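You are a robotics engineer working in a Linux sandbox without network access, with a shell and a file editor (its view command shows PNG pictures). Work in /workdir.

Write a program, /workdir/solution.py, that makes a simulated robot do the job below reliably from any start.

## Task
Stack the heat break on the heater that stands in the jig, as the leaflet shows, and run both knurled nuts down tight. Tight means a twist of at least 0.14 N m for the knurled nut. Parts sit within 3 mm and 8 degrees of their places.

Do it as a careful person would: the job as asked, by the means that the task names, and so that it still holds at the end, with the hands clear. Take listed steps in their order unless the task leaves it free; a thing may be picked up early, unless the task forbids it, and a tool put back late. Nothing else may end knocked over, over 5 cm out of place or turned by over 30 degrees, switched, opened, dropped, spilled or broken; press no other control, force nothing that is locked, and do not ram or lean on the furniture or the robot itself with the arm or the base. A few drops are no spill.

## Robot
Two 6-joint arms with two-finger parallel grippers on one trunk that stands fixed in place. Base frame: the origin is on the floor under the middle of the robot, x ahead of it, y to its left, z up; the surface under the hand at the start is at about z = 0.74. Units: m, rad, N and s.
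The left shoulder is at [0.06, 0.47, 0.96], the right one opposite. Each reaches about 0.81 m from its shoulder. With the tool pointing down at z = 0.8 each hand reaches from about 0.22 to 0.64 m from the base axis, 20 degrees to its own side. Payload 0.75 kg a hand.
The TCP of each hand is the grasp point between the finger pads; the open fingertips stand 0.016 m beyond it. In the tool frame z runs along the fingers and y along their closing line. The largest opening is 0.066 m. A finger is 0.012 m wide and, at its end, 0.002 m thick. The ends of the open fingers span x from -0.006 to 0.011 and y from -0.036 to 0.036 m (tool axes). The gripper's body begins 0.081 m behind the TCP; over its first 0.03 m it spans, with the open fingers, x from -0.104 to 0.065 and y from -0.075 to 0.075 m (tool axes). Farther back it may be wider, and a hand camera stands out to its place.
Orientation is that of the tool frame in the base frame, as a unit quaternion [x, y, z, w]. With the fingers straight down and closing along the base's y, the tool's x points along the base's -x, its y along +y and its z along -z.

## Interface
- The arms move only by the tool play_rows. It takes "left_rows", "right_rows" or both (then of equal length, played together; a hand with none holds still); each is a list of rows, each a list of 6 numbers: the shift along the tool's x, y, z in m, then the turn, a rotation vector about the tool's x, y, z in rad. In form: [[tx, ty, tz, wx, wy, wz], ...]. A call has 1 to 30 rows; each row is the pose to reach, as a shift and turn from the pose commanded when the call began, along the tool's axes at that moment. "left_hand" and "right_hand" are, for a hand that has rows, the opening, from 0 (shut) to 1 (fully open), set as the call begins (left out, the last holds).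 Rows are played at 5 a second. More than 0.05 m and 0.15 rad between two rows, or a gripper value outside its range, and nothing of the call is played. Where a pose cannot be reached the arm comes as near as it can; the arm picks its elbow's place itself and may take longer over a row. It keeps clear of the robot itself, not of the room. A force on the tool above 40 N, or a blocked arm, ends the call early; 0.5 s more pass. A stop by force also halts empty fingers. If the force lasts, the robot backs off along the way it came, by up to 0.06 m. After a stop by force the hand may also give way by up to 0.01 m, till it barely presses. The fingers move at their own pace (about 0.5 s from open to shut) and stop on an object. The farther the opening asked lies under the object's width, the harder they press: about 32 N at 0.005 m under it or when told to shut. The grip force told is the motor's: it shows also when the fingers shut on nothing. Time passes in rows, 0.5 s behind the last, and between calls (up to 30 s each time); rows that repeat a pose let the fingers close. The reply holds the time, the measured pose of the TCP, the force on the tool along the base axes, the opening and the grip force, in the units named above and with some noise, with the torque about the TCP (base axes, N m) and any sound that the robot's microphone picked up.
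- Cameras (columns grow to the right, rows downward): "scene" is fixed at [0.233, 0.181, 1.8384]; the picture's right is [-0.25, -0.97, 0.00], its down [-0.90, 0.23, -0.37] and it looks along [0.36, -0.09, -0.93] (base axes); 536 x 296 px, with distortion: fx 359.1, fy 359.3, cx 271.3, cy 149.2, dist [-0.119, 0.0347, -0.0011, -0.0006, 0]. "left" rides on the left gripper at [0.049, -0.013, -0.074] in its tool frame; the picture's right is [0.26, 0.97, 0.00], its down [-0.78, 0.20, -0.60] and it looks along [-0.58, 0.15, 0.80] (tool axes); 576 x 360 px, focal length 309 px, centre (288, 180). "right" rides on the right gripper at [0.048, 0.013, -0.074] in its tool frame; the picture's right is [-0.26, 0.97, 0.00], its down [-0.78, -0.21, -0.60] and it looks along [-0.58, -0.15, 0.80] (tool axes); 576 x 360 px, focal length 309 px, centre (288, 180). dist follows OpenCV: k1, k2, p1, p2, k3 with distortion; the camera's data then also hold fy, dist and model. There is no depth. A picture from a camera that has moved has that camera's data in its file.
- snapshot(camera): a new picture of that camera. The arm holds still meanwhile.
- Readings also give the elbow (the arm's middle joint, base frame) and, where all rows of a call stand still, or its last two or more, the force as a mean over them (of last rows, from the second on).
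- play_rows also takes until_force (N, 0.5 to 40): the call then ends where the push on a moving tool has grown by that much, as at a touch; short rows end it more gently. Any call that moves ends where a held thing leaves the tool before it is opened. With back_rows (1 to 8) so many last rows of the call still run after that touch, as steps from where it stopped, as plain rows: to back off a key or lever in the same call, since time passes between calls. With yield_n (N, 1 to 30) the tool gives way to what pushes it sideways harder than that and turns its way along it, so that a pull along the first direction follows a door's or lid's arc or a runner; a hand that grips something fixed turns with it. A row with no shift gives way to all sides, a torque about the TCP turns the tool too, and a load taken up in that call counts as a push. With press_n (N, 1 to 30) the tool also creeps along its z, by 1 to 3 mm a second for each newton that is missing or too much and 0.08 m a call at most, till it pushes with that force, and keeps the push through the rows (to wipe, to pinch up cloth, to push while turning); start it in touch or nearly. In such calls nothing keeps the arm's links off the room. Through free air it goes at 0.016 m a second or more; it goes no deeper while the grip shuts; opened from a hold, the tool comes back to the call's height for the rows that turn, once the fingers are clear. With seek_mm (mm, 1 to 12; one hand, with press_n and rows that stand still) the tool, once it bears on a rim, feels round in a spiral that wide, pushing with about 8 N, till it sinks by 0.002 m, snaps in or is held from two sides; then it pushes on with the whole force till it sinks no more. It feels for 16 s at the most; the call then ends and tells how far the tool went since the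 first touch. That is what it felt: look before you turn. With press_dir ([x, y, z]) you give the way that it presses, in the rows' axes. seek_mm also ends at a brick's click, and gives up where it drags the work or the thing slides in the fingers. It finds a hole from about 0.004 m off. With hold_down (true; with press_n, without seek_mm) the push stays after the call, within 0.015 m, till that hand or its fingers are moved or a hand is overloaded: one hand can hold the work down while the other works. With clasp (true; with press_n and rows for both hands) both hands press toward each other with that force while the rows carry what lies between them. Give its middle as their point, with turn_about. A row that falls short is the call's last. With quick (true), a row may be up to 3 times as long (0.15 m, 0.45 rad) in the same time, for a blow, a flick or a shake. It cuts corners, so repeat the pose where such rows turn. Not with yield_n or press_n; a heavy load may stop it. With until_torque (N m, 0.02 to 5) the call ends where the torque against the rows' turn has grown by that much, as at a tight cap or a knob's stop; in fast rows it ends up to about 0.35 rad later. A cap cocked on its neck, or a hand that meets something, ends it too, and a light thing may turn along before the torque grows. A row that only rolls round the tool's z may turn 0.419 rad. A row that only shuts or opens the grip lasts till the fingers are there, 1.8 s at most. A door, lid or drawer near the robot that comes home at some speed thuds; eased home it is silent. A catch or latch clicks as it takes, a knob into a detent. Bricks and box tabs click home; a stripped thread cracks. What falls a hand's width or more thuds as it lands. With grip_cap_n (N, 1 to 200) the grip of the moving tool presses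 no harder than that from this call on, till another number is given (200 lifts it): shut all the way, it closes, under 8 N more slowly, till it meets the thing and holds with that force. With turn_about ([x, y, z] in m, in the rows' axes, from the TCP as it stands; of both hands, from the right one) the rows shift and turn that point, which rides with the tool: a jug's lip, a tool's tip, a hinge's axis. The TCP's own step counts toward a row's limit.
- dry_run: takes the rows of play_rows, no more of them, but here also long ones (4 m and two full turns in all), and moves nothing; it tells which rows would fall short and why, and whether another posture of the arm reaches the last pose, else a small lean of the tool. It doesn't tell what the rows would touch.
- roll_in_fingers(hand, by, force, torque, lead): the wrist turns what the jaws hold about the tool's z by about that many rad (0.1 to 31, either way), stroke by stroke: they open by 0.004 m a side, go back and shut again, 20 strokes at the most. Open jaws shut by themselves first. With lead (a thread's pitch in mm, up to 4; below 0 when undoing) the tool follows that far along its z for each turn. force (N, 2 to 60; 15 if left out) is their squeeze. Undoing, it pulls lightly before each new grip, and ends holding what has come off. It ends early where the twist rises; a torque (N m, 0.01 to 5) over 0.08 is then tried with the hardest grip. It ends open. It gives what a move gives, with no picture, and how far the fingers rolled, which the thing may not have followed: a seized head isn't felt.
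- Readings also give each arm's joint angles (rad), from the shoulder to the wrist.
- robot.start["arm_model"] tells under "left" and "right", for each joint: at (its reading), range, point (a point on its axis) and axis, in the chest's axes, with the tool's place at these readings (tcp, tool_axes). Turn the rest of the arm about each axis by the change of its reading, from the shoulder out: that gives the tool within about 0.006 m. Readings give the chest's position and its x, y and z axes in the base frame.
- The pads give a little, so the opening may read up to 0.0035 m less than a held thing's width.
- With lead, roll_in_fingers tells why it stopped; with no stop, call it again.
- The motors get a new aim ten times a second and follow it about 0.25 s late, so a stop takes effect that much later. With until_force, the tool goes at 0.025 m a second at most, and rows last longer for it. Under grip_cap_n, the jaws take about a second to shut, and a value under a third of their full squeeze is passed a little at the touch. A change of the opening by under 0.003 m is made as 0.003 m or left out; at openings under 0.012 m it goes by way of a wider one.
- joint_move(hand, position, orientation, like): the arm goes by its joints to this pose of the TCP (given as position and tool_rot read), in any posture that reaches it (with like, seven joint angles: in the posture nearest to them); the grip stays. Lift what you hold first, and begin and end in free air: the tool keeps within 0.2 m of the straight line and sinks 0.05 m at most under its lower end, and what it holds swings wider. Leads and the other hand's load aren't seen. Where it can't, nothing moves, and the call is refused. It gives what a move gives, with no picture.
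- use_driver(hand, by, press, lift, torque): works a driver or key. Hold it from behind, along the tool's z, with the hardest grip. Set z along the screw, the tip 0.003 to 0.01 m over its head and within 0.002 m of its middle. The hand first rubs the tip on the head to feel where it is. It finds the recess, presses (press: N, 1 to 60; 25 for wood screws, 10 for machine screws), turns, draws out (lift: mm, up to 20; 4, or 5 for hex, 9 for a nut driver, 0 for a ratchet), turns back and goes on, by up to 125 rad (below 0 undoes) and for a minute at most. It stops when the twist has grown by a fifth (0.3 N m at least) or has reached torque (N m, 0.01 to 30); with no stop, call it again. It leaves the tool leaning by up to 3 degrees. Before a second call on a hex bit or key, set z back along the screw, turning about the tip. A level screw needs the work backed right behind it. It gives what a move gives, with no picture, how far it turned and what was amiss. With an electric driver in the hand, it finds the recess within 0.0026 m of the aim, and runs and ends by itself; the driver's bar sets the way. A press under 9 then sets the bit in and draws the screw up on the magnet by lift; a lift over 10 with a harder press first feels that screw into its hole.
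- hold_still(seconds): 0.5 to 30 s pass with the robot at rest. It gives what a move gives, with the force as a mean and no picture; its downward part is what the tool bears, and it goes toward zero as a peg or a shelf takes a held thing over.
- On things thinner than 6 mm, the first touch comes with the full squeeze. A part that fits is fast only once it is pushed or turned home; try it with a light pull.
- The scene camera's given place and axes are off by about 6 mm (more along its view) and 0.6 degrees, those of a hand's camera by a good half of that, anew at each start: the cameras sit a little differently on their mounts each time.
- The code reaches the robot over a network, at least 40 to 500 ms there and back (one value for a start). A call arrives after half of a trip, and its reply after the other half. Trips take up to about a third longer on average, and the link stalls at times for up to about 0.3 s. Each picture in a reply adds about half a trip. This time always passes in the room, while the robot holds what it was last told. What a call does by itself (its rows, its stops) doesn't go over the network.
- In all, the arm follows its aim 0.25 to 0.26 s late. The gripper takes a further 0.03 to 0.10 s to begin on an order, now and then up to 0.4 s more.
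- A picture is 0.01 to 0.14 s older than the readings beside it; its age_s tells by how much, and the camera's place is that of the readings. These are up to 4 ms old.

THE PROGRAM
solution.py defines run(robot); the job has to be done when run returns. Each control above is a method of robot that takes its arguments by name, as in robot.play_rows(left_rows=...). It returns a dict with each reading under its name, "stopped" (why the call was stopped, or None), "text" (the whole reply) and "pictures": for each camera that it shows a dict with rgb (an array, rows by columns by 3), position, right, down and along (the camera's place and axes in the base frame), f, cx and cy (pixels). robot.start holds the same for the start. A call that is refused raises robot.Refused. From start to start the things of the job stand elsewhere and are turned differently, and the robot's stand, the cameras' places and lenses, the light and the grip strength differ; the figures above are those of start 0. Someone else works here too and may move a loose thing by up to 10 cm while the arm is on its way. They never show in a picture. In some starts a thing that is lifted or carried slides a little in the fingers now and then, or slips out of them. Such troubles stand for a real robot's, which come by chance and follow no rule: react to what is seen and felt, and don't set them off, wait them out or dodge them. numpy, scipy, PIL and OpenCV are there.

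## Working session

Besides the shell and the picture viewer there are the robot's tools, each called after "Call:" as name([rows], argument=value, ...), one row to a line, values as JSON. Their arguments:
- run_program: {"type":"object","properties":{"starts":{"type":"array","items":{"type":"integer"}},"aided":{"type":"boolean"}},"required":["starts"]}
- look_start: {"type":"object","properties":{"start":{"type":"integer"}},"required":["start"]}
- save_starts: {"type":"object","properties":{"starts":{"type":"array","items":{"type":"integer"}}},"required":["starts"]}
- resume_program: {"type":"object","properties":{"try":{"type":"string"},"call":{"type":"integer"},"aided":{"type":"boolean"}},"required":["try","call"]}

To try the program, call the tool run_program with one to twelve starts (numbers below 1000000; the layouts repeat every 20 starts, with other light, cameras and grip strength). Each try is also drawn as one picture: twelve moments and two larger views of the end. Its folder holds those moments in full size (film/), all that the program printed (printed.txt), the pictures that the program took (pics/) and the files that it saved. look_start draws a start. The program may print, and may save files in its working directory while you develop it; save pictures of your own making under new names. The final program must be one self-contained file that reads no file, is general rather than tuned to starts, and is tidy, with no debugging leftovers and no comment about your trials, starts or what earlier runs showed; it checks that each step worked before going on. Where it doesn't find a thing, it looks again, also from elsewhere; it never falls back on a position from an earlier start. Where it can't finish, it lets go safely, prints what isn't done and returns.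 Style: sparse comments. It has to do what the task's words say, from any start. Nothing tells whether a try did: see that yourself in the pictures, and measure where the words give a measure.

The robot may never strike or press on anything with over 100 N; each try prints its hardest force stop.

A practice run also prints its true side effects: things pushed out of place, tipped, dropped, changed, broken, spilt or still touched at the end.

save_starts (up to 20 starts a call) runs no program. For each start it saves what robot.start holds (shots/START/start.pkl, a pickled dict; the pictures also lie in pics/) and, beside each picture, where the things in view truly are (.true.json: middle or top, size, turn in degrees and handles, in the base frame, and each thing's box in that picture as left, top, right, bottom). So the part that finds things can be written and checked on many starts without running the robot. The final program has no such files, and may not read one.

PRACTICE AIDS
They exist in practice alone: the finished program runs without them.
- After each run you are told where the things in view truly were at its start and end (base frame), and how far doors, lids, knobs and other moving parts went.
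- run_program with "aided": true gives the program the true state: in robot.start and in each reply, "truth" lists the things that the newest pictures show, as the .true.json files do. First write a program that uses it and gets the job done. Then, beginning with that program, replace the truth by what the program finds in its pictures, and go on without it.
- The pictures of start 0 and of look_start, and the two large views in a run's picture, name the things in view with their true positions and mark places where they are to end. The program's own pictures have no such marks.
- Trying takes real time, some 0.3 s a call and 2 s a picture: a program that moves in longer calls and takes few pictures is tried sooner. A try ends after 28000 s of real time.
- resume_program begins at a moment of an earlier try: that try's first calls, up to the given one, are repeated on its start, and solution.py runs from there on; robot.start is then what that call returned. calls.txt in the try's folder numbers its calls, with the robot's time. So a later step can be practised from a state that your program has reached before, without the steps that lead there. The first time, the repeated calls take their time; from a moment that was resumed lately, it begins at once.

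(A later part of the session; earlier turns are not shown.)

```bash
cd /workdir && wc -l src/* && cat src/g_job.py
```

```text
   81 src/a_head.py
  136 src/b_solids.py
   91 src/c_kit.py
  213 src/d_vision.py
  233 src/e_arm.py
  200 src/f_cell.py
  413 src/g_job.py
 1367 total


# ---------------------------------------------------------------- the job

TILT = 48 * DEG
OVER_STUDS = 60 * MM
NUT_OPENING = 31 * MM
TIGHT = 0.14
ATTEMPTS = 10

# Looks at the kit: the point (ahead of the board's middle, toward the arm's side, up; m), the camera's distance,
# and the hand's heading, tilt and roll (degrees).
OVERVIEW = [((0, 0.08, 0), 0.45, 0, 0, 0), ((0, 0.17, 0), 0.34, 10, -10, 35), ((0, 0.17, 0), 0.3, -25, -15, -35),
            ((0, 0.17, 0), 0.25, 0, 15, 0)]
STACK = (0.01, 0, 0.185)
FROM_NEAR_SIDE, FROM_FAR_SIDE = (STACK, 0.2, 22, 30, 0), (STACK, 0.2, 32, 70, -152)
CALIBRATION = (OVERVIEW[:1] + [(STACK, 0.25, 0, 12, 0), (STACK, 0.17, 0, 42, 0), FROM_FAR_SIDE,
                               ((0, 0.17, 0), 0.36, 10, 25, -140)] + OVERVIEW[1:])
SEARCH = [((-0.13, 0.03, 0), 0.3, 0, -15, 0), ((-0.2, 0.2, 0), 0.33, 0, -20, 0), ((-0.1, 0.35, 0), 0.33, 0, -20, 0),
          ((0.1, 0.3, 0), 0.36, 0, -5, 0), ((0.1, 0.03, 0), 0.33, 35, 15, 0)]


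class Job(Cell):
    def __init__(self, robot):
        super().__init__(robot)
        self.seats = list(LEAFLET)
        self.tight, self.free_twists = set(), {}
        self.last_tried = None

    def porch(self, arm):
        heading = arm.toward(self.heater.pose.p)
        return pinching(self.heater.pose.p + 0.09 * UP - 0.11 * level(heading + arm.sign * 25 * DEG), heading, TILT)

    def travel(self, arm, goal, gap=None):
        """Go to a pose by the shortest route that keeps the hand and its load clear."""
        start, load = arm.tool, self.on(arm)
        if np.linalg.norm((goal - start) / spread(6, 3)) < 1 and gap is None:
            return
        clouds = [self.obstacles(), np.vstack([body.cloud() for body in self.other(arm).hand()])]

        def room(tool):
            bodies = arm.hand(tool, max(arm.gap, gap or 0)) + [Body(part.solids, tool @ part.offset) for part in load]
            return np.array([min(body.distance(cloud) for body in bodies) for cloud in clouds])

        @cache
        def squeeze(a, b):
            qa, qb = arm.q if a is start else arm.joints_for(a), arm.joints_for(b)
            if qa is None or qb is None:
                return np.inf
            return max(np.maximum(wanted - room(arm.tool_at(q)), 0).sum() for q in np.linspace(qa, qb, 20))

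        wanted = np.minimum(np.minimum(room(start), room(goal)) - 3 * MM, 25 * MM)
        stops = product(([], [start + 0.06 * UP]), ([], [self.porch(arm)], [arm.home]), ([], [goal + 0.06 * UP]))
        best = np.inf, [goal]
        for route in sorted((sum(via, []) + [goal] for via in stops), key=len):
            best = min(best, (max(map(squeeze, [start] + route, route)), route), key=lambda option: option[0])
            if best[0] == 0:
                break
        for pose in best[1]:
            arm.glide(pose, 0.16, False, gap=gap)

    def vantage(self, arm, look):
        (ahead, aside, up), distance, heading, tilt, roll = look
        point = self.board.pose.p + (ahead, -arm.sign * aside, up)
        return arm.looking_at(point, distance, arm.toward(point) + arm.sign * heading * DEG, tilt * DEG, arm.sign * roll * DEG)

    def watch(self, arm, look):
        self.travel(arm, self.vantage(arm, look), FULL_GAP if arm.gap < 0.9 * FULL_GAP else None)

    def tour(self, arm, looks):
        self.travel(self.other(arm), self.other(arm).home)
        for look in looks:
            if arm.joints_for(self.vantage(arm, look)) is not None:
                self.watch(arm, look)
                yield

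    def calibrate(self, arm):
        for _ in self.tour(arm, CALIBRATION):
            self.sight_camera(arm)
        views = self.review_sightings(arm)
        if len(views) < 6:
            raise Trouble(f"the {arm.side} camera does not find the kit")
        self.greys[arm.side] = np.median(np.vstack([view.colours(self.board.cloud()) for view in views]), axis=0)
        return views

    def survey(self):
        for arm in self.arms:
            self.travel(arm, arm.home, FULL_GAP)
        if not self.find_board([self.view()]) and not self.find_board([self.view(arm) for arm in [None] + self.arms]):
            raise Trouble("the kit board is not found")
        self.update()
        return [view for arm in self.arms for view in self.calibrate(arm)]

    def look_around(self, widely):
        views = [self.view(arm) for arm in self.arms if len(self.greys) == 2 for _ in self.tour(arm, OVERVIEW)]
        if not views or not self.sight_board(views):
            views = self.survey()
        wanted = [seat.kind for seat in self.seats]
        if widely and wanted:
            views += [self.view(arm) for arm in self.arms for _ in self.tour(arm, SEARCH)]
        self.take_stock(wanted, views)

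    def nearest(self, kind):
        loose = [part for part in self.on(self.board) if part.kind is kind]
        if not loose:
            raise Trouble(f"a {kind.name} is not found")
        return min(loose, key=lambda part: part.pose.p[0] - 0.1 * abs(part.pose.p[1]))

    def holding(self, grasp, seat, z, heading):
        """The tool pose that holds a part upright over its seat, with its foot at height z."""
        turn = heading - bearing((self.heater.pose @ grasp).R[:, 2])
        if seat.kind.is_ring:
            turn -= wrap(turn, np.pi / 2)
        return self.heater.pose @ seat.pose(z, turn) @ grasp

    def effort(self, arm, tool, kind, obstacles):
        """How awkward it is to bring the open hand to a pose and away again; infinite where that cannot be done."""
        path = [tool @ Pose(-back * UP) for back in (0, 0.02, 0.07)] + [tool + 0.04 * UP]
        joints = [arm.joints_for(pose) for pose in path]
        if any(q is None for q in joints):
            return np.inf
        bottom = min(arm.lowest(tool) + 0.5 * MM, tool(PALM[0].corners)[:, 2].min() - 5 * MM)
        room = min(arm.clearance(pose, kind.opening, obstacles[obstacles[:, 2] > bottom]) for pose in path) / MM
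        elbow, wrist = np.min(joints, axis=0)[[2, 4]]
        strain = max(0, 0.3 - wrist) + max(0, 0.7 - elbow) + flat(tool.p - arm.shoulder.p)
        return max(0, 10 - room) + 10 * strain if room > 0.5 else np.inf

    def choose_grasp(self, part, seat=None):
        """An arm, the way up to take a part and the tool's pose on it; given a seat, such that it can be set down there."""
        kind, obstacles, options = part.kind, self.obstacles(part), [(np.inf, None)]
        flips, tilts = [Pose(), kind.flip][:1 + kind.reversible], (48, 52, 44, 56, 61) if seat else range(-126, 127, 14)
        for arm, flip, tilt, spin in product(self.arms, flips, tilts, range(0, 360, 5)):
            tool, heading = part.pose @ flip @ pinching(UP * kind.grip_height, spin * DEG, tilt * DEG), arm.toward(self.heater.pose.p)
            if tool.R[2, 2] > -0.45 or abs(tool.R[2, 1]) > 0.1:
                continue
            tool += UP * max(0, part.floor + MM - arm.lowest(tool))
            grasp = (part.pose @ flip).inv() @ tool
            if seat and arm.joints_for(self.holding(grasp, seat, OVER_STUDS, heading)) is None:
                continue
            cost = (self.effort(arm, tool, kind, obstacles) + 20 * abs(tool.R[2, 1])
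                    + 15 * kind.is_ring * abs(wrap((spin - 45) * DEG, np.pi / 2))
                    + 0.3 * abs(wrap(bearing(tool.R[:, 1]) - np.pi / 2 - heading))
                    + (10 * abs(tilt * DEG - TILT) if seat else 3 * flat(tool.R[:, 2])))
            options.append((cost, (arm, flip, grasp)))
        return min(options, key=lambda option: option[0])[1]

    def make_way(self, arm, tool):
        """Send the other arm to watch the stack, or home if it would be in this arm's way there."""
        other = self.other(arm)
        if min(arm.sign * (self.heater.pose.p - tool(-back * UP))[1] for back in (0, 0.27)) < 0.08:
            self.travel(other, other.home)
        else:
            self.watch(other, FROM_FAR_SIDE)

    def pick(self, part, arm, flip, grasp):
        part.offset = part.offset @ flip
        self.update()
        self.make_way(arm, part.pose @ grasp)
        self.travel(arm, part.pose @ grasp @ Pose(-70 * MM * UP), FULL_GAP)
        self.sight_part(arm, part, 5 * MM)
        arm.glide(part.pose @ grasp @ Pose(-12 * MM * UP), 0.06, gap=part.kind.opening)
        arm.settle(part.pose @ grasp)
        self.sight_part(arm, part, 2 * MM)
        if part.middle[2] < part.floor + 3 * MM:
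            arm.touch_down(part.pose @ grasp)
        arm.grip(0)
        if abs(arm.gap + MM - part.kind.width) > 3 * MM:
            raise Trouble(f"the fingers missed the {part.kind.name}")
        part.pose += arm.tool.R[:, 1] * -arm.tool.inv()(part.middle)[1]
        part.ride(arm)
        arm.glide(arm.tool + 40 * MM * UP, 0.05)

    def fetch(self, part, seat):
        direct = self.choose_grasp(part, seat)
        way = direct or self.choose_grasp(part)
        if not way:
            raise Trouble(f"the {part.kind.name} lies where no hand can take it")
        self.pick(part, *way)
        if not direct:
            raise Trouble(f"the {part.kind.name} has to be laid down and taken anew")

    def clear_spots(self, arm, kind):
        """Places on the arm's half of the board with room for a part, the roomiest first."""
        obstacles = self.obstacles()
        obstacles = obstacles[obstacles[:, 2] > BOARD_TOP + MM, :2]
        spots = self.board.pose(np.array(list(product(range(-120, 41, 20), range(-240, 241, 20), [0]))) * MM)
        spots = spots[arm.sign * (self.board.pose.p - spots)[:, 1] > 0.05]
        room = np.linalg.norm(spots[:, None, :2] - obstacles, axis=2).min(1) - kind.radius
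        return spots[np.argsort(-room)[:np.sum(room > 12 * MM)]]

    def choose_parking(self, part):
        """A tool pose that leaves a held part standing, or else lying, where it can be taken to the stack from."""
        arm, kind, obstacles = part.carrier, part.kind, self.obstacles()
        standing = np.arctan2(-part.offset.R[0, 2], -part.offset.R[2, 2])
        turns = [0] + [np.pi] * kind.reversible + [np.pi / 2, -np.pi / 2] * kind.can_lie
        tilts = [tilt for tilt in wrap(standing + np.array(turns)) if abs(tilt) < 66 * DEG]
        for tilt, spot, heading in product(tilts + [TILT], self.clear_spots(arm, kind), np.arange(0, 360, 20) * DEG):
            tool = pinching(spot, heading, tilt)
            tool += UP * (spot[2] - min(arm.lowest(tool), Body(kind.solids, tool @ part.offset).cloud()[:, 2].min()))
            if self.effort(arm, tool, kind, obstacles) < 8 and (
                    tilt == TILT or self.choose_grasp(Part(kind, tool @ part.offset, self.board), self.seats[0])):
                return tool
        raise Trouble(f"there is no place to leave the {kind.name}")

    def park(self, part):
        arm, tool = part.carrier, self.choose_parking(part)
        self.travel(self.other(arm), self.other(arm).home)
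        self.travel(arm, tool + 40 * MM * UP)
        arm.glide(tool + 5 * MM * UP, 0.04)
        arm.glide(tool + -MM * UP, 0.01, free=False)
        self.parts.remove(part)
        arm.grip(part.kind.opening)
        arm.glide(tool + 40 * MM * UP, 0.04)

    def choose_descent(self, part, seat, gap):
        """The heading that lets the fingers take the part lowest down its pin, and how low that is."""
        arm, grasp, options = part.carrier, part.offset.inv(), []
        obstacles = self.obstacles()
        obstacles = obstacles[obstacles[:, 2] > self.heater.pose.p[2] - 0.1]
        for swerve in [0] if part.kind.is_ring else np.arange(-24, 25, 6) * DEG:
            heading, low = arm.toward(self.heater.pose.p) + swerve, seat.top
            if any(arm.joints_for(self.holding(grasp, seat, z, heading)) is None for z in (seat.z, OVER_STUDS + 0.01)):
                continue
            while low > seat.z + 1.4 * MM and all(
                    arm.clearance(self.holding(grasp, seat, low - MM, heading), opening, obstacles) > 1.5 * MM
                    for opening in (gap, part.kind.width)):
                low -= MM
            options.append((low + 8 * MM * abs(swerve), heading, low))
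        if not options:
            raise Trouble(f"the {part.kind.name} sits too crooked in the fingers")
        return min(options)[1:]

    def misfit(self, part, seat, nudge):
        """How far a part's holes are from where they are aimed, sideways."""
        pose = (self.heater.pose @ seat.pose(0) + nudge).inv() @ part.pose
        turned = part.kind.is_ring * STUD_CIRCLE * MM * abs(wrap(pose.yaw, np.pi / 2))
        return np.hypot(abs(pose.p[0]) + turned, pose.p[1])

    def height(self, part):
        return self.heater.pose.inv()(part.pose.p)[2]

    def thread(self, part, seat, heading):
        """Bring a held part over its pin and down onto it; where it lands on the tip, try round about."""
        def lower(z, speed, **options):
            part.carrier.glide(self.holding(part.offset.inv(), seat, z, heading) + nudge, speed, **options)

        def line_up():
            for _ in range(6):
                lower(seat.top + 3 * MM, 0.04)
                if self.misfit(part, seat, nudge) < 0.55 * MM:
                    break
            self.sight_load(part)
            return self.misfit(part, seat, nudge) < 0.85 * MM

        for attempt in range(18):
            nudge = 0.35 * MM * max(attempt - 2, 0) ** 0.5 * level(2.4 * attempt)
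            if any(line_up() for _ in range(3)):
                for _ in range(3):
                    if self.height(part) > seat.top - 2.5 * MM:
                        lower(seat.top - 4.5 * MM, 0.01, free=False)
                self.sight_load(part)
                cocked = part.kind.is_ring * STUD_CIRCLE * MM * abs(part.pose.R[:, 2] @ self.heater.pose.R[:, 1])
                if self.height(part) + cocked < seat.top - 2 * MM and self.misfit(part, seat, nudge) < 2.5 * MM:
                    return
                lower(seat.top + 6 * MM, 0.03, free=False)
                self.sight_load(part)
        raise Trouble(f"the {part.kind.name} does not go onto its pin")

    def set_down(self, part, seat):
        arm, gap = part.carrier, part.kind.width + 7 * MM
        heading, _ = self.choose_descent(part, seat, gap)
        self.travel(arm, self.holding(part.offset.inv(), seat, OVER_STUDS, heading))
        self.sight_load(part)
        heading, low = self.choose_descent(part, seat, gap)
        self.thread(part, seat, heading)
        for _ in range(3):
            arm.glide(self.holding(part.offset.inv(), seat, low, heading), 0.02, free=False)
            if self.height(part) < low + 2.5 * MM:
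                break
            self.sight_load(part)
        self.parts.remove(part)
        arm.grip(gap)
        arm.glide(self.holding(part.offset.inv(), seat, OVER_STUDS + 5 * MM, heading), 0.05)

    def back_off(self):
        """Bring both hands into free air, and leave what they hold on the board."""
        for arm in self.arms:
            if not self.on(arm) and arm.squeeze > 2:
                arm.grip(arm.gap + 8 * MM)
            if arm.clearance(arm.tool, arm.gap, self.obstacles()) < 25 * MM or arm.lowest(arm.tool) < BOARD_TOP:
                rises = [arm.tool + rise * MM * UP for rise in range(60, 0, -10)]
                arm.glide(next((pose for pose in rises if arm.joints_for(pose) is not None), rises[-1]), 0.04, free=False)
            arm.anchor()
            for part in self.on(arm):
                self.park(part)
        for arm in self.arms:
            self.travel(arm, arm.home, FULL_GAP)

    def inspect(self, seat, arm):
        self.watch(arm, FROM_NEAR_SIDE)
        self.watch(self.other(arm), FROM_FAR_SIDE)
        return self.find_on_pin(seat, [arm, self.other(arm)])

    def sits(self, part, seat):
        return part is not None and self.height(part) < seat.z + 1.8 * MM and part.offset.lean < 6 * DEG

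    def fill(self, seat):
        part = self.inspect(seat, self.arms[0]) if seat is self.last_tried else None
        if not self.sits(part, seat):
            if part:
                self.parts.append(part)
            else:
                part = self.nearest(seat.kind)
            self.fetch(part, seat)
            self.last_tried = seat
            self.set_down(part, seat)
            part = self.inspect(seat, part.carrier)
            if not self.sits(part, seat):
                raise Trouble(f"the {seat.kind.name} has not come to rest in its seat")
        if seat.kind is NUT:
            self.parts.append(part)
        else:
            self.heater.solids = self.heater.solids + [solid.moved(part.offset.p) for solid in part.solids]

    def nut_grasp(self, arm, nut, swing, lift=0.0):
        return pinching(nut.pose.p + (NUT.grip_height - MM + lift) * UP, arm.toward(nut.pose.p) + swing, TILT)

    def sight_nut(self, arm, nut):
        views = self.sight_stack([arm])
        if Fit(views, [nut], {nut: (nut.pose, spread((0.3, 0.3, 1), 0.1))}).support(nut) < 0.5:
            raise Trouble("the nut is not seen on its stud")
        nut.offset = Pose(np.r_[nut.offset.p[:2], self.height(nut)])
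        self.update()

    def stroke(self, arm, nut, span, force, readings):
        """Grip the nut, swing the hand clockwise round it, let go and swing back. Returns the greatest twist felt."""
        swings = np.linspace(span, -span, max(int(span / (5 * DEG)) + 1, readings + 1))
        path, twists = [arm.joints_for(self.nut_grasp(arm, nut, swing)) for swing in swings], []
        arm.follow(path[:1] + path[:len(path) - readings + 1], False, gap=NUT.width - 8 * MM, grip_cap_n=force, quick=True)
        for q in path[len(path) - readings + 1:]:
            twists.append(arm.twist)
            arm.follow([q], False, quick=True)
        twists.append(arm.twist)
        arm.follow(path[-1:] * (force > GRIP_FORCE) + path[::-1], False, gap=NUT_OPENING, quick=True)
        return max(twists)

    def tighten(self, nut):
        arm = min(self.arms, key=lambda arm: flat(nut.pose.p - arm.shoulder.p))

        def in_reach(swing):
            q = arm.joints_for(self.nut_grasp(arm, nut, swing))
            return q is not None and q[2] > 0.62

        span = max((s for s in np.arange(12, 47, 2) * DEG if in_reach(s) and in_reach(-s)), default=10 * DEG)
        self.travel(self.other(arm), self.other(arm).home)
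        self.travel(arm, self.nut_grasp(arm, nut, span, 25 * MM), NUT_OPENING)
        self.sight_nut(arm, nut)
        arm.glide(self.nut_grasp(arm, nut, span), 0.05)
        free, heights = self.free_twists.setdefault(nut, []), []
        while self.height(nut) > NUT_DOWN + 0.5 * MM or len(free) < 6:
            free += [self.stroke(arm, nut, span, 12, 1) for _ in range(2)]
            self.sight_nut(arm, nut)
            heights.append(self.height(nut))
            if len(heights) > 5 and heights[-6] - heights[-1] < 0.4 * MM:
                break
        # On a nut that no longer turns, the twist comes and goes as the pads ride over the knurl.
        felt_tight = []
        while sum(felt_tight) < 4 and len(felt_tight) < 20:
            felt_tight.append(self.stroke(arm, nut, span, 34, 5) - np.median(free) > 1.1 * TIGHT)
            self.sight_nut(arm, nut)
        arm.glide(self.nut_grasp(arm, nut, span, 25 * MM), 0.05)
        if self.height(nut) > NUT_DOWN + 1.5 * MM:
            raise Trouble("the nut binds above its washer")
        if sum(felt_tight) > 1:
            self.tight.add(nut)

    def persist(self, step, subject):
        for attempt in range(ATTEMPTS):
            try:
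                if attempt or not self.greys:
                    self.look_around(widely=attempt > 1)
                return step(subject)
            except Trouble as trouble:
                if attempt == ATTEMPTS - 1:
                    raise
                print(f"Trying again: {trouble}.")
                self.withdraw()

    def withdraw(self):
        for _ in range(3):
            with suppress(Trouble):
                return self.back_off()

    def work(self):
        while self.seats:
            self.persist(self.fill, self.seats[0])
            self.seats.pop(0)
        first, second = self.on(self.heater)
        # The second nut presses the stack together, which may slacken the first.
        for nut in (first, second, first):
            self.persist(self.tighten, nut)
        if len(self.tight) < 2:
            raise Trouble("the fingers slip before the twist is reached")


def run(robot):
    job = Job(robot)
    try:
        job.work()
    except Trouble as trouble:
        undone = [f"put on the {seat.kind.name}" for seat in job.seats] + [f"tighten {2 - len(job.tight)} of the nuts"]
        print(f"Giving up: {trouble}. Not done: {', '.join(undone)}.")
    job.withdraw()
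```

```bash
cd /workdir && cat src/a_head.py src/c_kit.py src/e_arm.py
```

```text
"""Stack the heat break on the heater in the jig and run both knurled nuts down tight.

The heater is only within reach of a tilted hand, so every part is taken and set with the tool tilted.
Parts and cameras are located by fitting edge models to the pictures; the idle hand's camera watches from the side.
"""
from contextlib import suppress
from copy import copy
from functools import cache
from itertools import product, takewhile

import cv2
import numpy as np
from scipy.spatial import ConvexHull
from scipy.spatial.transform import Rotation

MM = 0.001
DEG = np.pi / 180
UP = np.array([0.0, 0.0, 1.0])


def rot(vector):
    return Rotation.from_rotvec(vector).as_matrix()


def rotvec(matrix):
    return Rotation.from_matrix(matrix).as_rotvec()


def unit(v):
    return v / np.maximum(np.linalg.norm(v, axis=-1, keepdims=True), 1e-12)


def level(angle):
    return np.array([np.cos(angle), np.sin(angle), 0.0])


def bearing(v):
    return float(np.arctan2(v[1], v[0]))


def wrap(angle, period=2 * np.pi):
    return (angle + period / 2) % period - period / 2


def flat(v):
    return float(np.hypot(v[0], v[1]))


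class Pose:
    def __init__(self, p=(0, 0, 0), R=None):
        self.p = np.array(p, float)
        self.R = np.eye(3) if R is None else R

    def __matmul__(self, other):
        return Pose(self.p + self.R @ other.p, self.R @ other.R)

    def __call__(self, points):
        return np.asarray(points) @ self.R.T + self.p

    def __add__(self, twist):
        return Pose(self.p + twist[:3], rot(twist[3:]) @ self.R if len(twist) == 6 else self.R)

    def __sub__(self, other):
        return np.r_[self.p - other.p, rotvec(self.R @ other.R.T)]

    def inv(self):
        return Pose(-self.R.T @ self.p, self.R.T)

    @property
    def yaw(self):
        return float(np.arctan2(self.R[1, 0] - self.R[0, 1], self.R[0, 0] + self.R[1, 1]))

    @property
    def lean(self):
        return float(np.arccos(np.clip(self.R[2, 2], -1, 1)))


def upright(p, yaw=0.0):
    return Pose(p, rot(UP * yaw))


# ---------------------------------------------------------------- the kit and the gripper (mm)

TABLE_TOP, BOARD_TOP = 740 * MM, 750 * MM
STAND_HEIGHT = 12
RING_STANDS = [(75, 220), (75, 130), (75, -130)]
WASHER_STANDS = [(-15, -120), (-70, -120)]
SLEEVE_PINS = [(-15, 225), (-70, 225)]
BOARD = ([Box((-165, 165), (-280, 280), (-10, 0)), Box((-14, 34), (-47.8, 47.8), (12, 105.8)),
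          Box((-26, 34), (-70, 70), (0, 12.5), drawn=False)]
         + [Tube(19, 0, STAND_HEIGHT, at=at, drawn=False) for at in RING_STANDS]
         + [Tube(13.5, STAND_HEIGHT, 16, at=at) for at in RING_STANDS]
         + [Tube(4, 0, STAND_HEIGHT, at=at, drawn=False) for at in WASHER_STANDS]
         + [Tube(1.3, 0, 10, at=at, drawn=False) for at in SLEEVE_PINS])
HEATER_IN_JIG = Pose(np.array([10, 0, 152.2]) * MM)

STUD_CIRCLE = 22.5
LONG_STUDS = [Tube(1.9, 0, 43.9, at=(0, s * STUD_CIRCLE), taper=(0.85, 1.2)) for s in (-1, 1)]
SHORT_STUDS = [Tube(1.75, 0, 28.8, at=(s * STUD_CIRCLE, 0), taper=(1.0, 1.5)) for s in (1, -1)]
TERMINALS = [Tube(1.3, 0, 21.9, at=(s * 7.5, 0), taper=(0.75, 1.1)) for s in (1, -1)]
PINS = LONG_STUDS + SHORT_STUDS + TERMINALS
HEATER = [Tube(31.1, -3, 0), Box((-18, 18), (-31, 31), (-46, -3), drawn=False)] + PINS

FINGER_END = [(x, y, 15.5) for x in (-0.8, 9.2) for y in (0, 3)] + [(x, y, -30) for x in (-17, 17) for y in (3, 27)]
FINGER_ROOT = [(x, y, z) for x, z in ((-17, -28), (17, -28), (28, -38), (-30, -80), (30, -80)) for y in (3, 33)]
FINGERS = {s: [Hull(np.array(c) * [1, s, 1]) for c in (FINGER_END, FINGER_ROOT)] for s in (1, -1)}
PALM = [Box((-104, 65), (-75, 75), (-200, -81), drawn=False)]
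PINCH = np.array([4, 0, 11]) * MM
FULL_GAP = 66 * MM


# Lightness against the board, redness and yellowness.
COLOURS = {"red": (1.0, 0.31, 0.01), "orange": (0.8, 0.22, 0.29), "brass": (0.9, 0.08, 0.3), "pale": (0.9, 0, 0.02),
           "black": (0.28, 0.02, 0.05), "green": (0.55, -0.18, 0.12)}


class Kind:
    def __init__(self, name, solids, colour, grip_height, stands=()):
        self.name, self.solids, self.colour, self.stands = name, solids, colour, stands
        self.grip_height = grip_height * MM
        self.radius, self.height = solids[0].r, solids[0].z1
        self.width = 2 * (self.radius - solids[0].squareness)
        self.opening = min(self.width + 14 * MM, FULL_GAP)
        self.is_ring, self.reversible, self.can_lie = bool(solids[0].holes), len(solids) == 1, self.height > self.radius
        self.flip = Pose(UP * self.height, rot([np.pi, 0, 0]))

    def ways_to_rest(self):
        """The poses in which such a part may rest on a level top: on its foot, on its head or on its side."""
        yield [upright(np.zeros(3), yaw * DEG) for yaw in range(0, 90 if self.is_ring else 1, 5)]
        if not self.reversible:
            yield [self.flip]
        if self.can_lie:
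            lying = Pose((-self.height / 2, 0, 0), rot([0, np.pi / 2, 0]))
            for half in range(1 if self.reversible else 2):
                yield [upright(UP * self.radius, yaw * DEG + half * np.pi) @ lying for yaw in range(0, 180, 10)]

    def upper_face(self, pose):
        tube, up = self.solids[0], pose.R[2]
        if abs(up[2]) > 0.7:
            radius = (tube.r + tube.bore) / 2 if self.reversible else 0.75 * tube.r
            return pose(circle((0, 0), radius, tube.z1 if up[2] > 0 else tube.z0, MM)[0])
        return pose(tube.r * level(bearing(up)) + np.outer(np.linspace(tube.z0 + MM, tube.z1 - MM, 20), UP))


SLEEVE = Kind("red sleeve", [Tube(4.7, 0, 24.5, 1.8)], "red", 20)
BROWN_RING = Kind("brown fibre ring", [Tube(28.5, 0, 1.8, 15.9, squareness=1.55, holes=2.45)], "orange", 1, RING_STANDS)
SPACER = Kind("ceramic spacer", [Tube(6.1, 0, 13.8, 2.15, bevel=0.3)], "pale", 10)
STEEL_RING = Kind("steel backing ring", [Tube(28.5, 0, 1.8, 15.9, holes=2.45)], "pale", 1, RING_STANDS)
BLACK_RING = Kind("black fibre ring", [Tube(28.5, 0, 1.8, 15.9, squareness=1.55, holes=2.45)], "black", 1, RING_STANDS)
COLLAR = Kind("black collar", [Tube(28.5, 0, 12, 15.9, holes=2.45)], "black", 10)
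WASHER = Kind("washer", [Tube(8, 0, 1.9, 2.15, bevel=0.5)], "pale", 1, WASHER_STANDS)
NUT = Kind("knurled nut", [Tube(10, 3, 12.9, 1.9, bevel=0.7), Tube(6, 0, 3.1)], "brass", 11)


class Seat:
    """Where a part comes to rest on the heater's plate, and how high the pin is that it goes over."""

    def __init__(self, kind, pin, height):
        self.kind, self.z = kind, height * MM
        self.at, self.top = (pin.at, pin.z1) if pin else (np.zeros(2), LONG_STUDS[0].z1)

    def pose(self, z, yaw=0.0):
        return upright(np.r_[self.at, z], yaw)


LEAFLET = ([Seat(SLEEVE, pin, 0) for pin in TERMINALS] + [Seat(BROWN_RING, None, 0)]
           + [Seat(SPACER, pin, 2) for pin in (LONG_STUDS[0], *SHORT_STUDS, LONG_STUDS[1])]
           + [Seat(STEEL_RING, None, 16), Seat(BLACK_RING, None, 18), Seat(COLLAR, None, 20)]
           + [Seat(kind, pin, height) for kind, height in ((WASHER, 32), (NUT, 38.3)) for pin in LONG_STUDS[::-1]])
NUT_DOWN = 34 * MM


# ---------------------------------------------------------------- arms

UPPER_ARM, FOREARM, HAND_LENGTH = np.array([0.05955, 0, 0.3]), 0.3, 0.1998
FLANGE = np.array([[0, 0, 1.0], [0, 1, 0], [-1, 0, 0]])
JOINT_RANGE = np.array([[-3.0, -1.75, 0.42, -2.95, 0.12, -2.95], [3.0, 1.17, 3.0, 2.95, 2.14, 2.95]])
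GRIP_FORCE = 15
ERROR_SPREAD = np.r_[np.full(6, 0.03), spread((25, 25, 10), (0.7, 0.7, 2)), spread(4, 0.4)]


class Trouble(Exception):
    pass


def hand_axes(heading, tilt, roll=0.0):
    """Fingers tilted from straight down toward a heading; with no roll they close level, the camera below them."""
    return rot(UP * heading) @ rot([0, np.pi - tilt, 0]) @ rot(UP * roll)


def pinching(point, heading, tilt):
    axes = hand_axes(heading, tilt)
    return Pose(point - axes @ PINCH, axes)


class Lag:
    """Learns how far each joint comes to rest from its command, by its load and the way it last turned."""

    def __init__(self):
        self.weights = np.array([[0, 0, 5, 0], [0, 2.5, 4, 1.1], [0, 2, 4, 1],
                                 [0, 1, 3, 0], [0, 7, 2, 1], [0, 0, 4, 0]]) * MM
        self.doubt = np.tile(np.diag(np.array([4, 2, 3, 1]) * MM) ** 2, (6, 1, 1))

    @staticmethod
    def terms(load, way):
        return np.c_[np.ones(6), load, -way, -way * np.abs(load)]

    def expected(self, load, way):
        return (self.weights * self.terms(load, way)).sum(1)

    def learn(self, load, way, moved, lag):
        self.doubt += np.diag(np.array([2, 0, 1, 0]) * MM) ** 2 * min(1.0, 0.02 + np.abs(moved).max())
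        for i, terms in enumerate(self.terms(load, way)):
            surprise = lag[i] - self.weights[i] @ terms
            if way[i] * moved[i] > 0.002 or way[i] * surprise < 0:
                gain = self.doubt[i] @ terms / (terms @ self.doubt[i] @ terms + (0.0012 if i == 0 else 0.003) ** 2)
                self.weights[i] += gain * surprise
                self.doubt[i] -= np.outer(gain, terms @ self.doubt[i])


class Arm:
    def __init__(self, robot, side, on_reply):
        self.robot, self.side, self.on_reply = robot, side, on_reply
        model = robot.start["arm_model"][side]
        self.sign = model["axis"][0][2]
        self.shoulder = Pose(np.add(model["point"][1], robot.start["chest position"]).round(3))
        self.errors = np.zeros(18)
        self.sightings = {}
        self.lag = Lag()
        self.command = None
        self.read(robot.start)
        self.mount = self.chain(self.q)[0].inv() @ View(robot.start, side).pose
        self.home = Pose(self.shoulder([0.22, self.sign * 0.14, 0.12]), hand_axes(self.sign * 20 * DEG, 0))

    def chain(self, q, base=None):
        base = base or self.shoulder
        p, R, axes, points = base.p, base.R, [], []
        x, y = np.eye(3)[:2]
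        for axis, angle, link in ((self.sign * UP, q[0], 0 * x), (y, q[1], UPPER_ARM), (y, q[2] - np.pi / 2, 0 * x),
                                  (self.sign * x, q[3], FOREARM * x), (y, q[4], 0 * x),
                                  (self.sign * x, q[5], HAND_LENGTH * x)):
            axes.append(R @ axis)
            points.append(p)
            R = R @ rot(axis * angle)
            p = p + R @ link
        return Pose(p, R @ FLANGE), np.array(axes), np.array(points)

    def tool_at(self, q):
        return self.chain(q + self.errors[:6], self.shoulder + self.errors[6:12])[0]

    def joints_for(self, tool):
        """The joint readings that put the true tool at a pose, or None if it is out of reach."""
        local = (self.shoulder + self.errors[6:12]).inv() @ tool
        wrist = local.p - HAND_LENGTH * local.R[:, 2]
        upper, crook = np.linalg.norm(UPPER_ARM), np.arctan2(UPPER_ARM[0], UPPER_ARM[2])
        bend = np.arccos(np.clip((wrist @ wrist - upper ** 2 - FOREARM ** 2) / (2 * upper * FOREARM), -1, 1))
        lift = np.arctan2(flat(wrist), wrist[2]) - np.arctan2(FOREARM * np.sin(bend), upper + FOREARM * np.cos(bend))
        M = (rot(UP * bearing(wrist)) @ rot([0, lift + bend - np.pi / 2, 0])).T @ local.R @ FLANGE.T
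        q = np.array([self.sign * bearing(wrist), lift - crook, bend + crook, self.sign * np.arctan2(M[1, 0], -M[2, 0]),
                      np.arccos(np.clip(M[0, 0], -1, 1)), self.sign * np.arctan2(M[0, 1], M[0, 2])]) - self.errors[:6]
        return q if np.all((q > JOINT_RANGE[0]) & (q < JOINT_RANGE[1])) else None

    @property
    def tool(self):
        return self.tool_at(self.q)

    pose = tool

    @property
    def lens(self):
        return self.mount + self.errors[12:]

    @property
    def camera(self):
        return self.tool @ self.lens

    def toward(self, point):
        return bearing(point - self.shoulder.p)

    def hand(self, tool=None, gap=None):
        tool, gap = tool or self.tool, self.gap if gap is None else gap
        return [Body(FINGERS[s], tool @ Pose((0, s * gap / 2, 0))) for s in (1, -1)] + [Body(PALM, tool)]

    def clearance(self, tool, gap, points):
        return min(body.distance(points) for body in self.hand(tool, gap))

    def lowest(self, tool):
        return min(finger.cloud()[:, 2].min() for finger in self.hand(tool, 0)[:2])

    def looking_at(self, point, distance, heading, tilt, roll=0.0):
        axes = hand_axes(heading, tilt, roll)
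        return Pose(point - axes @ self.lens([0, 0, distance]), axes)

    def calibrate(self):
        """Fit joint offsets, shoulder and camera mount to the camera poses found in pictures, discounting odd ones."""
        for tolerance in (np.inf, np.inf, 100, 30, 10, 10):
            H, pull = np.diag(ERROR_SPREAD ** -2.0), -self.errors / ERROR_SPREAD ** 2
            base = self.shoulder + self.errors[6:12]
            for view, (q, information) in self.sightings.items():
                tool, axes, points = self.chain(q + self.errors[:6], base)
                expected = tool @ self.lens
                miss = view.pose - expected
                J = np.c_[np.r_[np.cross(axes, expected.p - points).T, axes.T], np.eye(6), np.kron(np.eye(2), tool.R)]
                J[:3, 9:12] = np.cross(np.eye(3), expected.p - base.p).T
                weight = np.linalg.inv(np.linalg.inv(information + np.eye(6)) + np.diag(spread(0.25, 0.06) ** 2))
                weight /= 1 + miss @ weight @ miss / tolerance
                H += J.T @ weight @ J
                pull += J.T @ weight @ miss
            self.errors = self.errors + np.linalg.solve(H, pull)

    def read(self, reply):
        q = np.delete(reply[self.side + "_joint angles"], 2)
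        told = Pose(reply[self.side + "_position"], Rotation.from_quat(reply[self.side + "_tool_rot"]).as_matrix())
        pose, axes, points = self.chain(q)
        # The pose is told more finely than the joint angles are.
        noise = spread(0.1, 0.05)
        J = np.r_[np.cross(axes, pose.p - points).T, axes.T] / noise[:, None]
        self.q = q + np.linalg.solve(J.T @ J + np.eye(6) / 0.0006 ** 2, J.T @ ((told - pose) / noise))
        self.gap, self.squeeze = reply[self.side + "_finger_gap"], reply[self.side + "_grip_force"]
        self.twist = reply[self.side + "_torque"][2]

    def load(self, q):
        pose, axes, points = self.chain(q)
        weights = ((8, (points[1] + points[2]) / 2, 1), (8, (points[2] + points[4]) / 2, 2), (9, pose([-0.015, 0, -0.11]), 5))
        return sum(weight * (axes * np.cross(UP, at - points)).sum(1) * (np.arange(6) <= last) for weight, at, last in weights)

    def anchor(self):
        """Rows count from the commanded pose, which no reading tells: set it."""
        self.command = self.chain(self.q - self.lag.expected(self.load(self.q), np.zeros(6)))[0]
        with suppress(self.robot.Refused):
            self.on_reply(self.robot.joint_move(hand=self.side, position=self.command.p.tolist(),
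                                                orientation=Rotation.from_matrix(self.command.R).as_quat().tolist(),
                                                like=np.insert(self.q, 2, 0).tolist()))

    def play(self, poses, gap=None, **options):
        if gap is not None:
            options[self.side + "_hand"] = float(min(gap / FULL_GAP, 1))
        while poses:
            steps = [self.command.inv() @ pose for pose in poses[:30]]
            rows = [np.r_[step.p, rotvec(step.R)].round(7).tolist() for step in steps]
            rows = list(takewhile(lambda row: np.linalg.norm(row[3:]) < 2.4, rows))
            try:
                reply = self.robot.play_rows(**{self.side + "_rows": rows}, **options)
            except self.robot.Refused as refusal:
                self.command = None
                raise Trouble(f"a move of the {self.side} arm was refused: {refusal}")
            stop = reply["stopped"] or "out of reach" in reply["text"] and "out of reach"
            self.command, poses = None if stop else poses[len(rows) - 1], poses[len(rows):]
            self.on_reply(reply)
            if stop:
                raise Trouble(f"the {self.side} arm stopped: {stop}")

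    def follow(self, path, free=True, **options):
        """Play a path of joint readings, each joint's command leading it by its expected lag."""
        if self.command is None:
            self.anchor()
        start = self.q
        path = np.array([start] + list(path))
        steps = np.diff(path, axis=0)
        ways = np.sign(steps) * (np.abs(steps).sum(0) > np.array([0.3, 0.8, 1, 2, 1.5, 4]) * MM)
        commands = [q - self.lag.expected(self.load(q), way) for q, way in zip(path, np.r_[ways[:1], ways])]
        self.play([self.chain(q)[0] for q in commands + commands[-1:]], **options)
        if free:
            self.lag.learn(self.load(self.q), ways[-1], self.q - start, self.q - commands[-1])

    def glide(self, tool, speed=0.1, straight=True, **options):
        """Go to a true pose, along a straight line or else by the joints, easing in and out."""
        start, goal = self.tool, self.joints_for(tool)
        if goal is None:
            raise Trouble(f"the {self.side} arm cannot reach {tool.p.round(3)}")
        twist = tool - start
        seconds = max(np.linalg.norm(twist[:3]) / speed, np.abs(goal - self.q).max() / 0.7)
        for n in range(int(seconds * 5) + 2, 400):
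            shares = np.interp(np.arange(1, n + 1) / n, [0, 0.12, 0.75, 0.9, 1], [0, 0.07, 0.87, 0.98, 1])
            path = [self.joints_for(start + twist * s) if straight else self.q + (goal - self.q) * s for s in shares]
            if any(q is None for q in path):
                return self.glide(tool, speed, False, **options)
            poses = [start] + [self.tool_at(q) for q in path]
            hops = np.array([b - a for a, b in zip(poses, poses[1:])]).reshape(-1, 2, 3)
            if np.all(np.linalg.norm(hops, axis=2) < [0.028, 0.095]):
                return self.follow(path, **options)

    def settle(self, tool):
        for _ in range(5):
            self.glide(tool, 0.04)
            miss = tool(PINCH) - self.tool(PINCH)
            if np.linalg.norm(miss) < 1.2 * MM:
                break
        if np.linalg.norm(miss) > 3 * MM:
            raise Trouble(f"the {self.side} hand does not get to its place")

    def touch_down(self, tool):
        """Set the fingertips on the top just below a pose, making up for how the arm gives way."""
        aim = tool + -4 * MM * UP
        for _ in range(4):
            self.glide(aim, 0.01, free=False)
            miss = (tool(PINCH) - self.tool(PINCH)) * [1, 1, 0]
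            if flat(miss) < 0.8 * MM:
                break
            aim += miss

    def grip(self, gap, force=GRIP_FORCE):
        if self.command is None:
            self.anchor()
        self.play([self.command] * (7 if gap == 0 else 3), gap, grip_cap_n=force)
```

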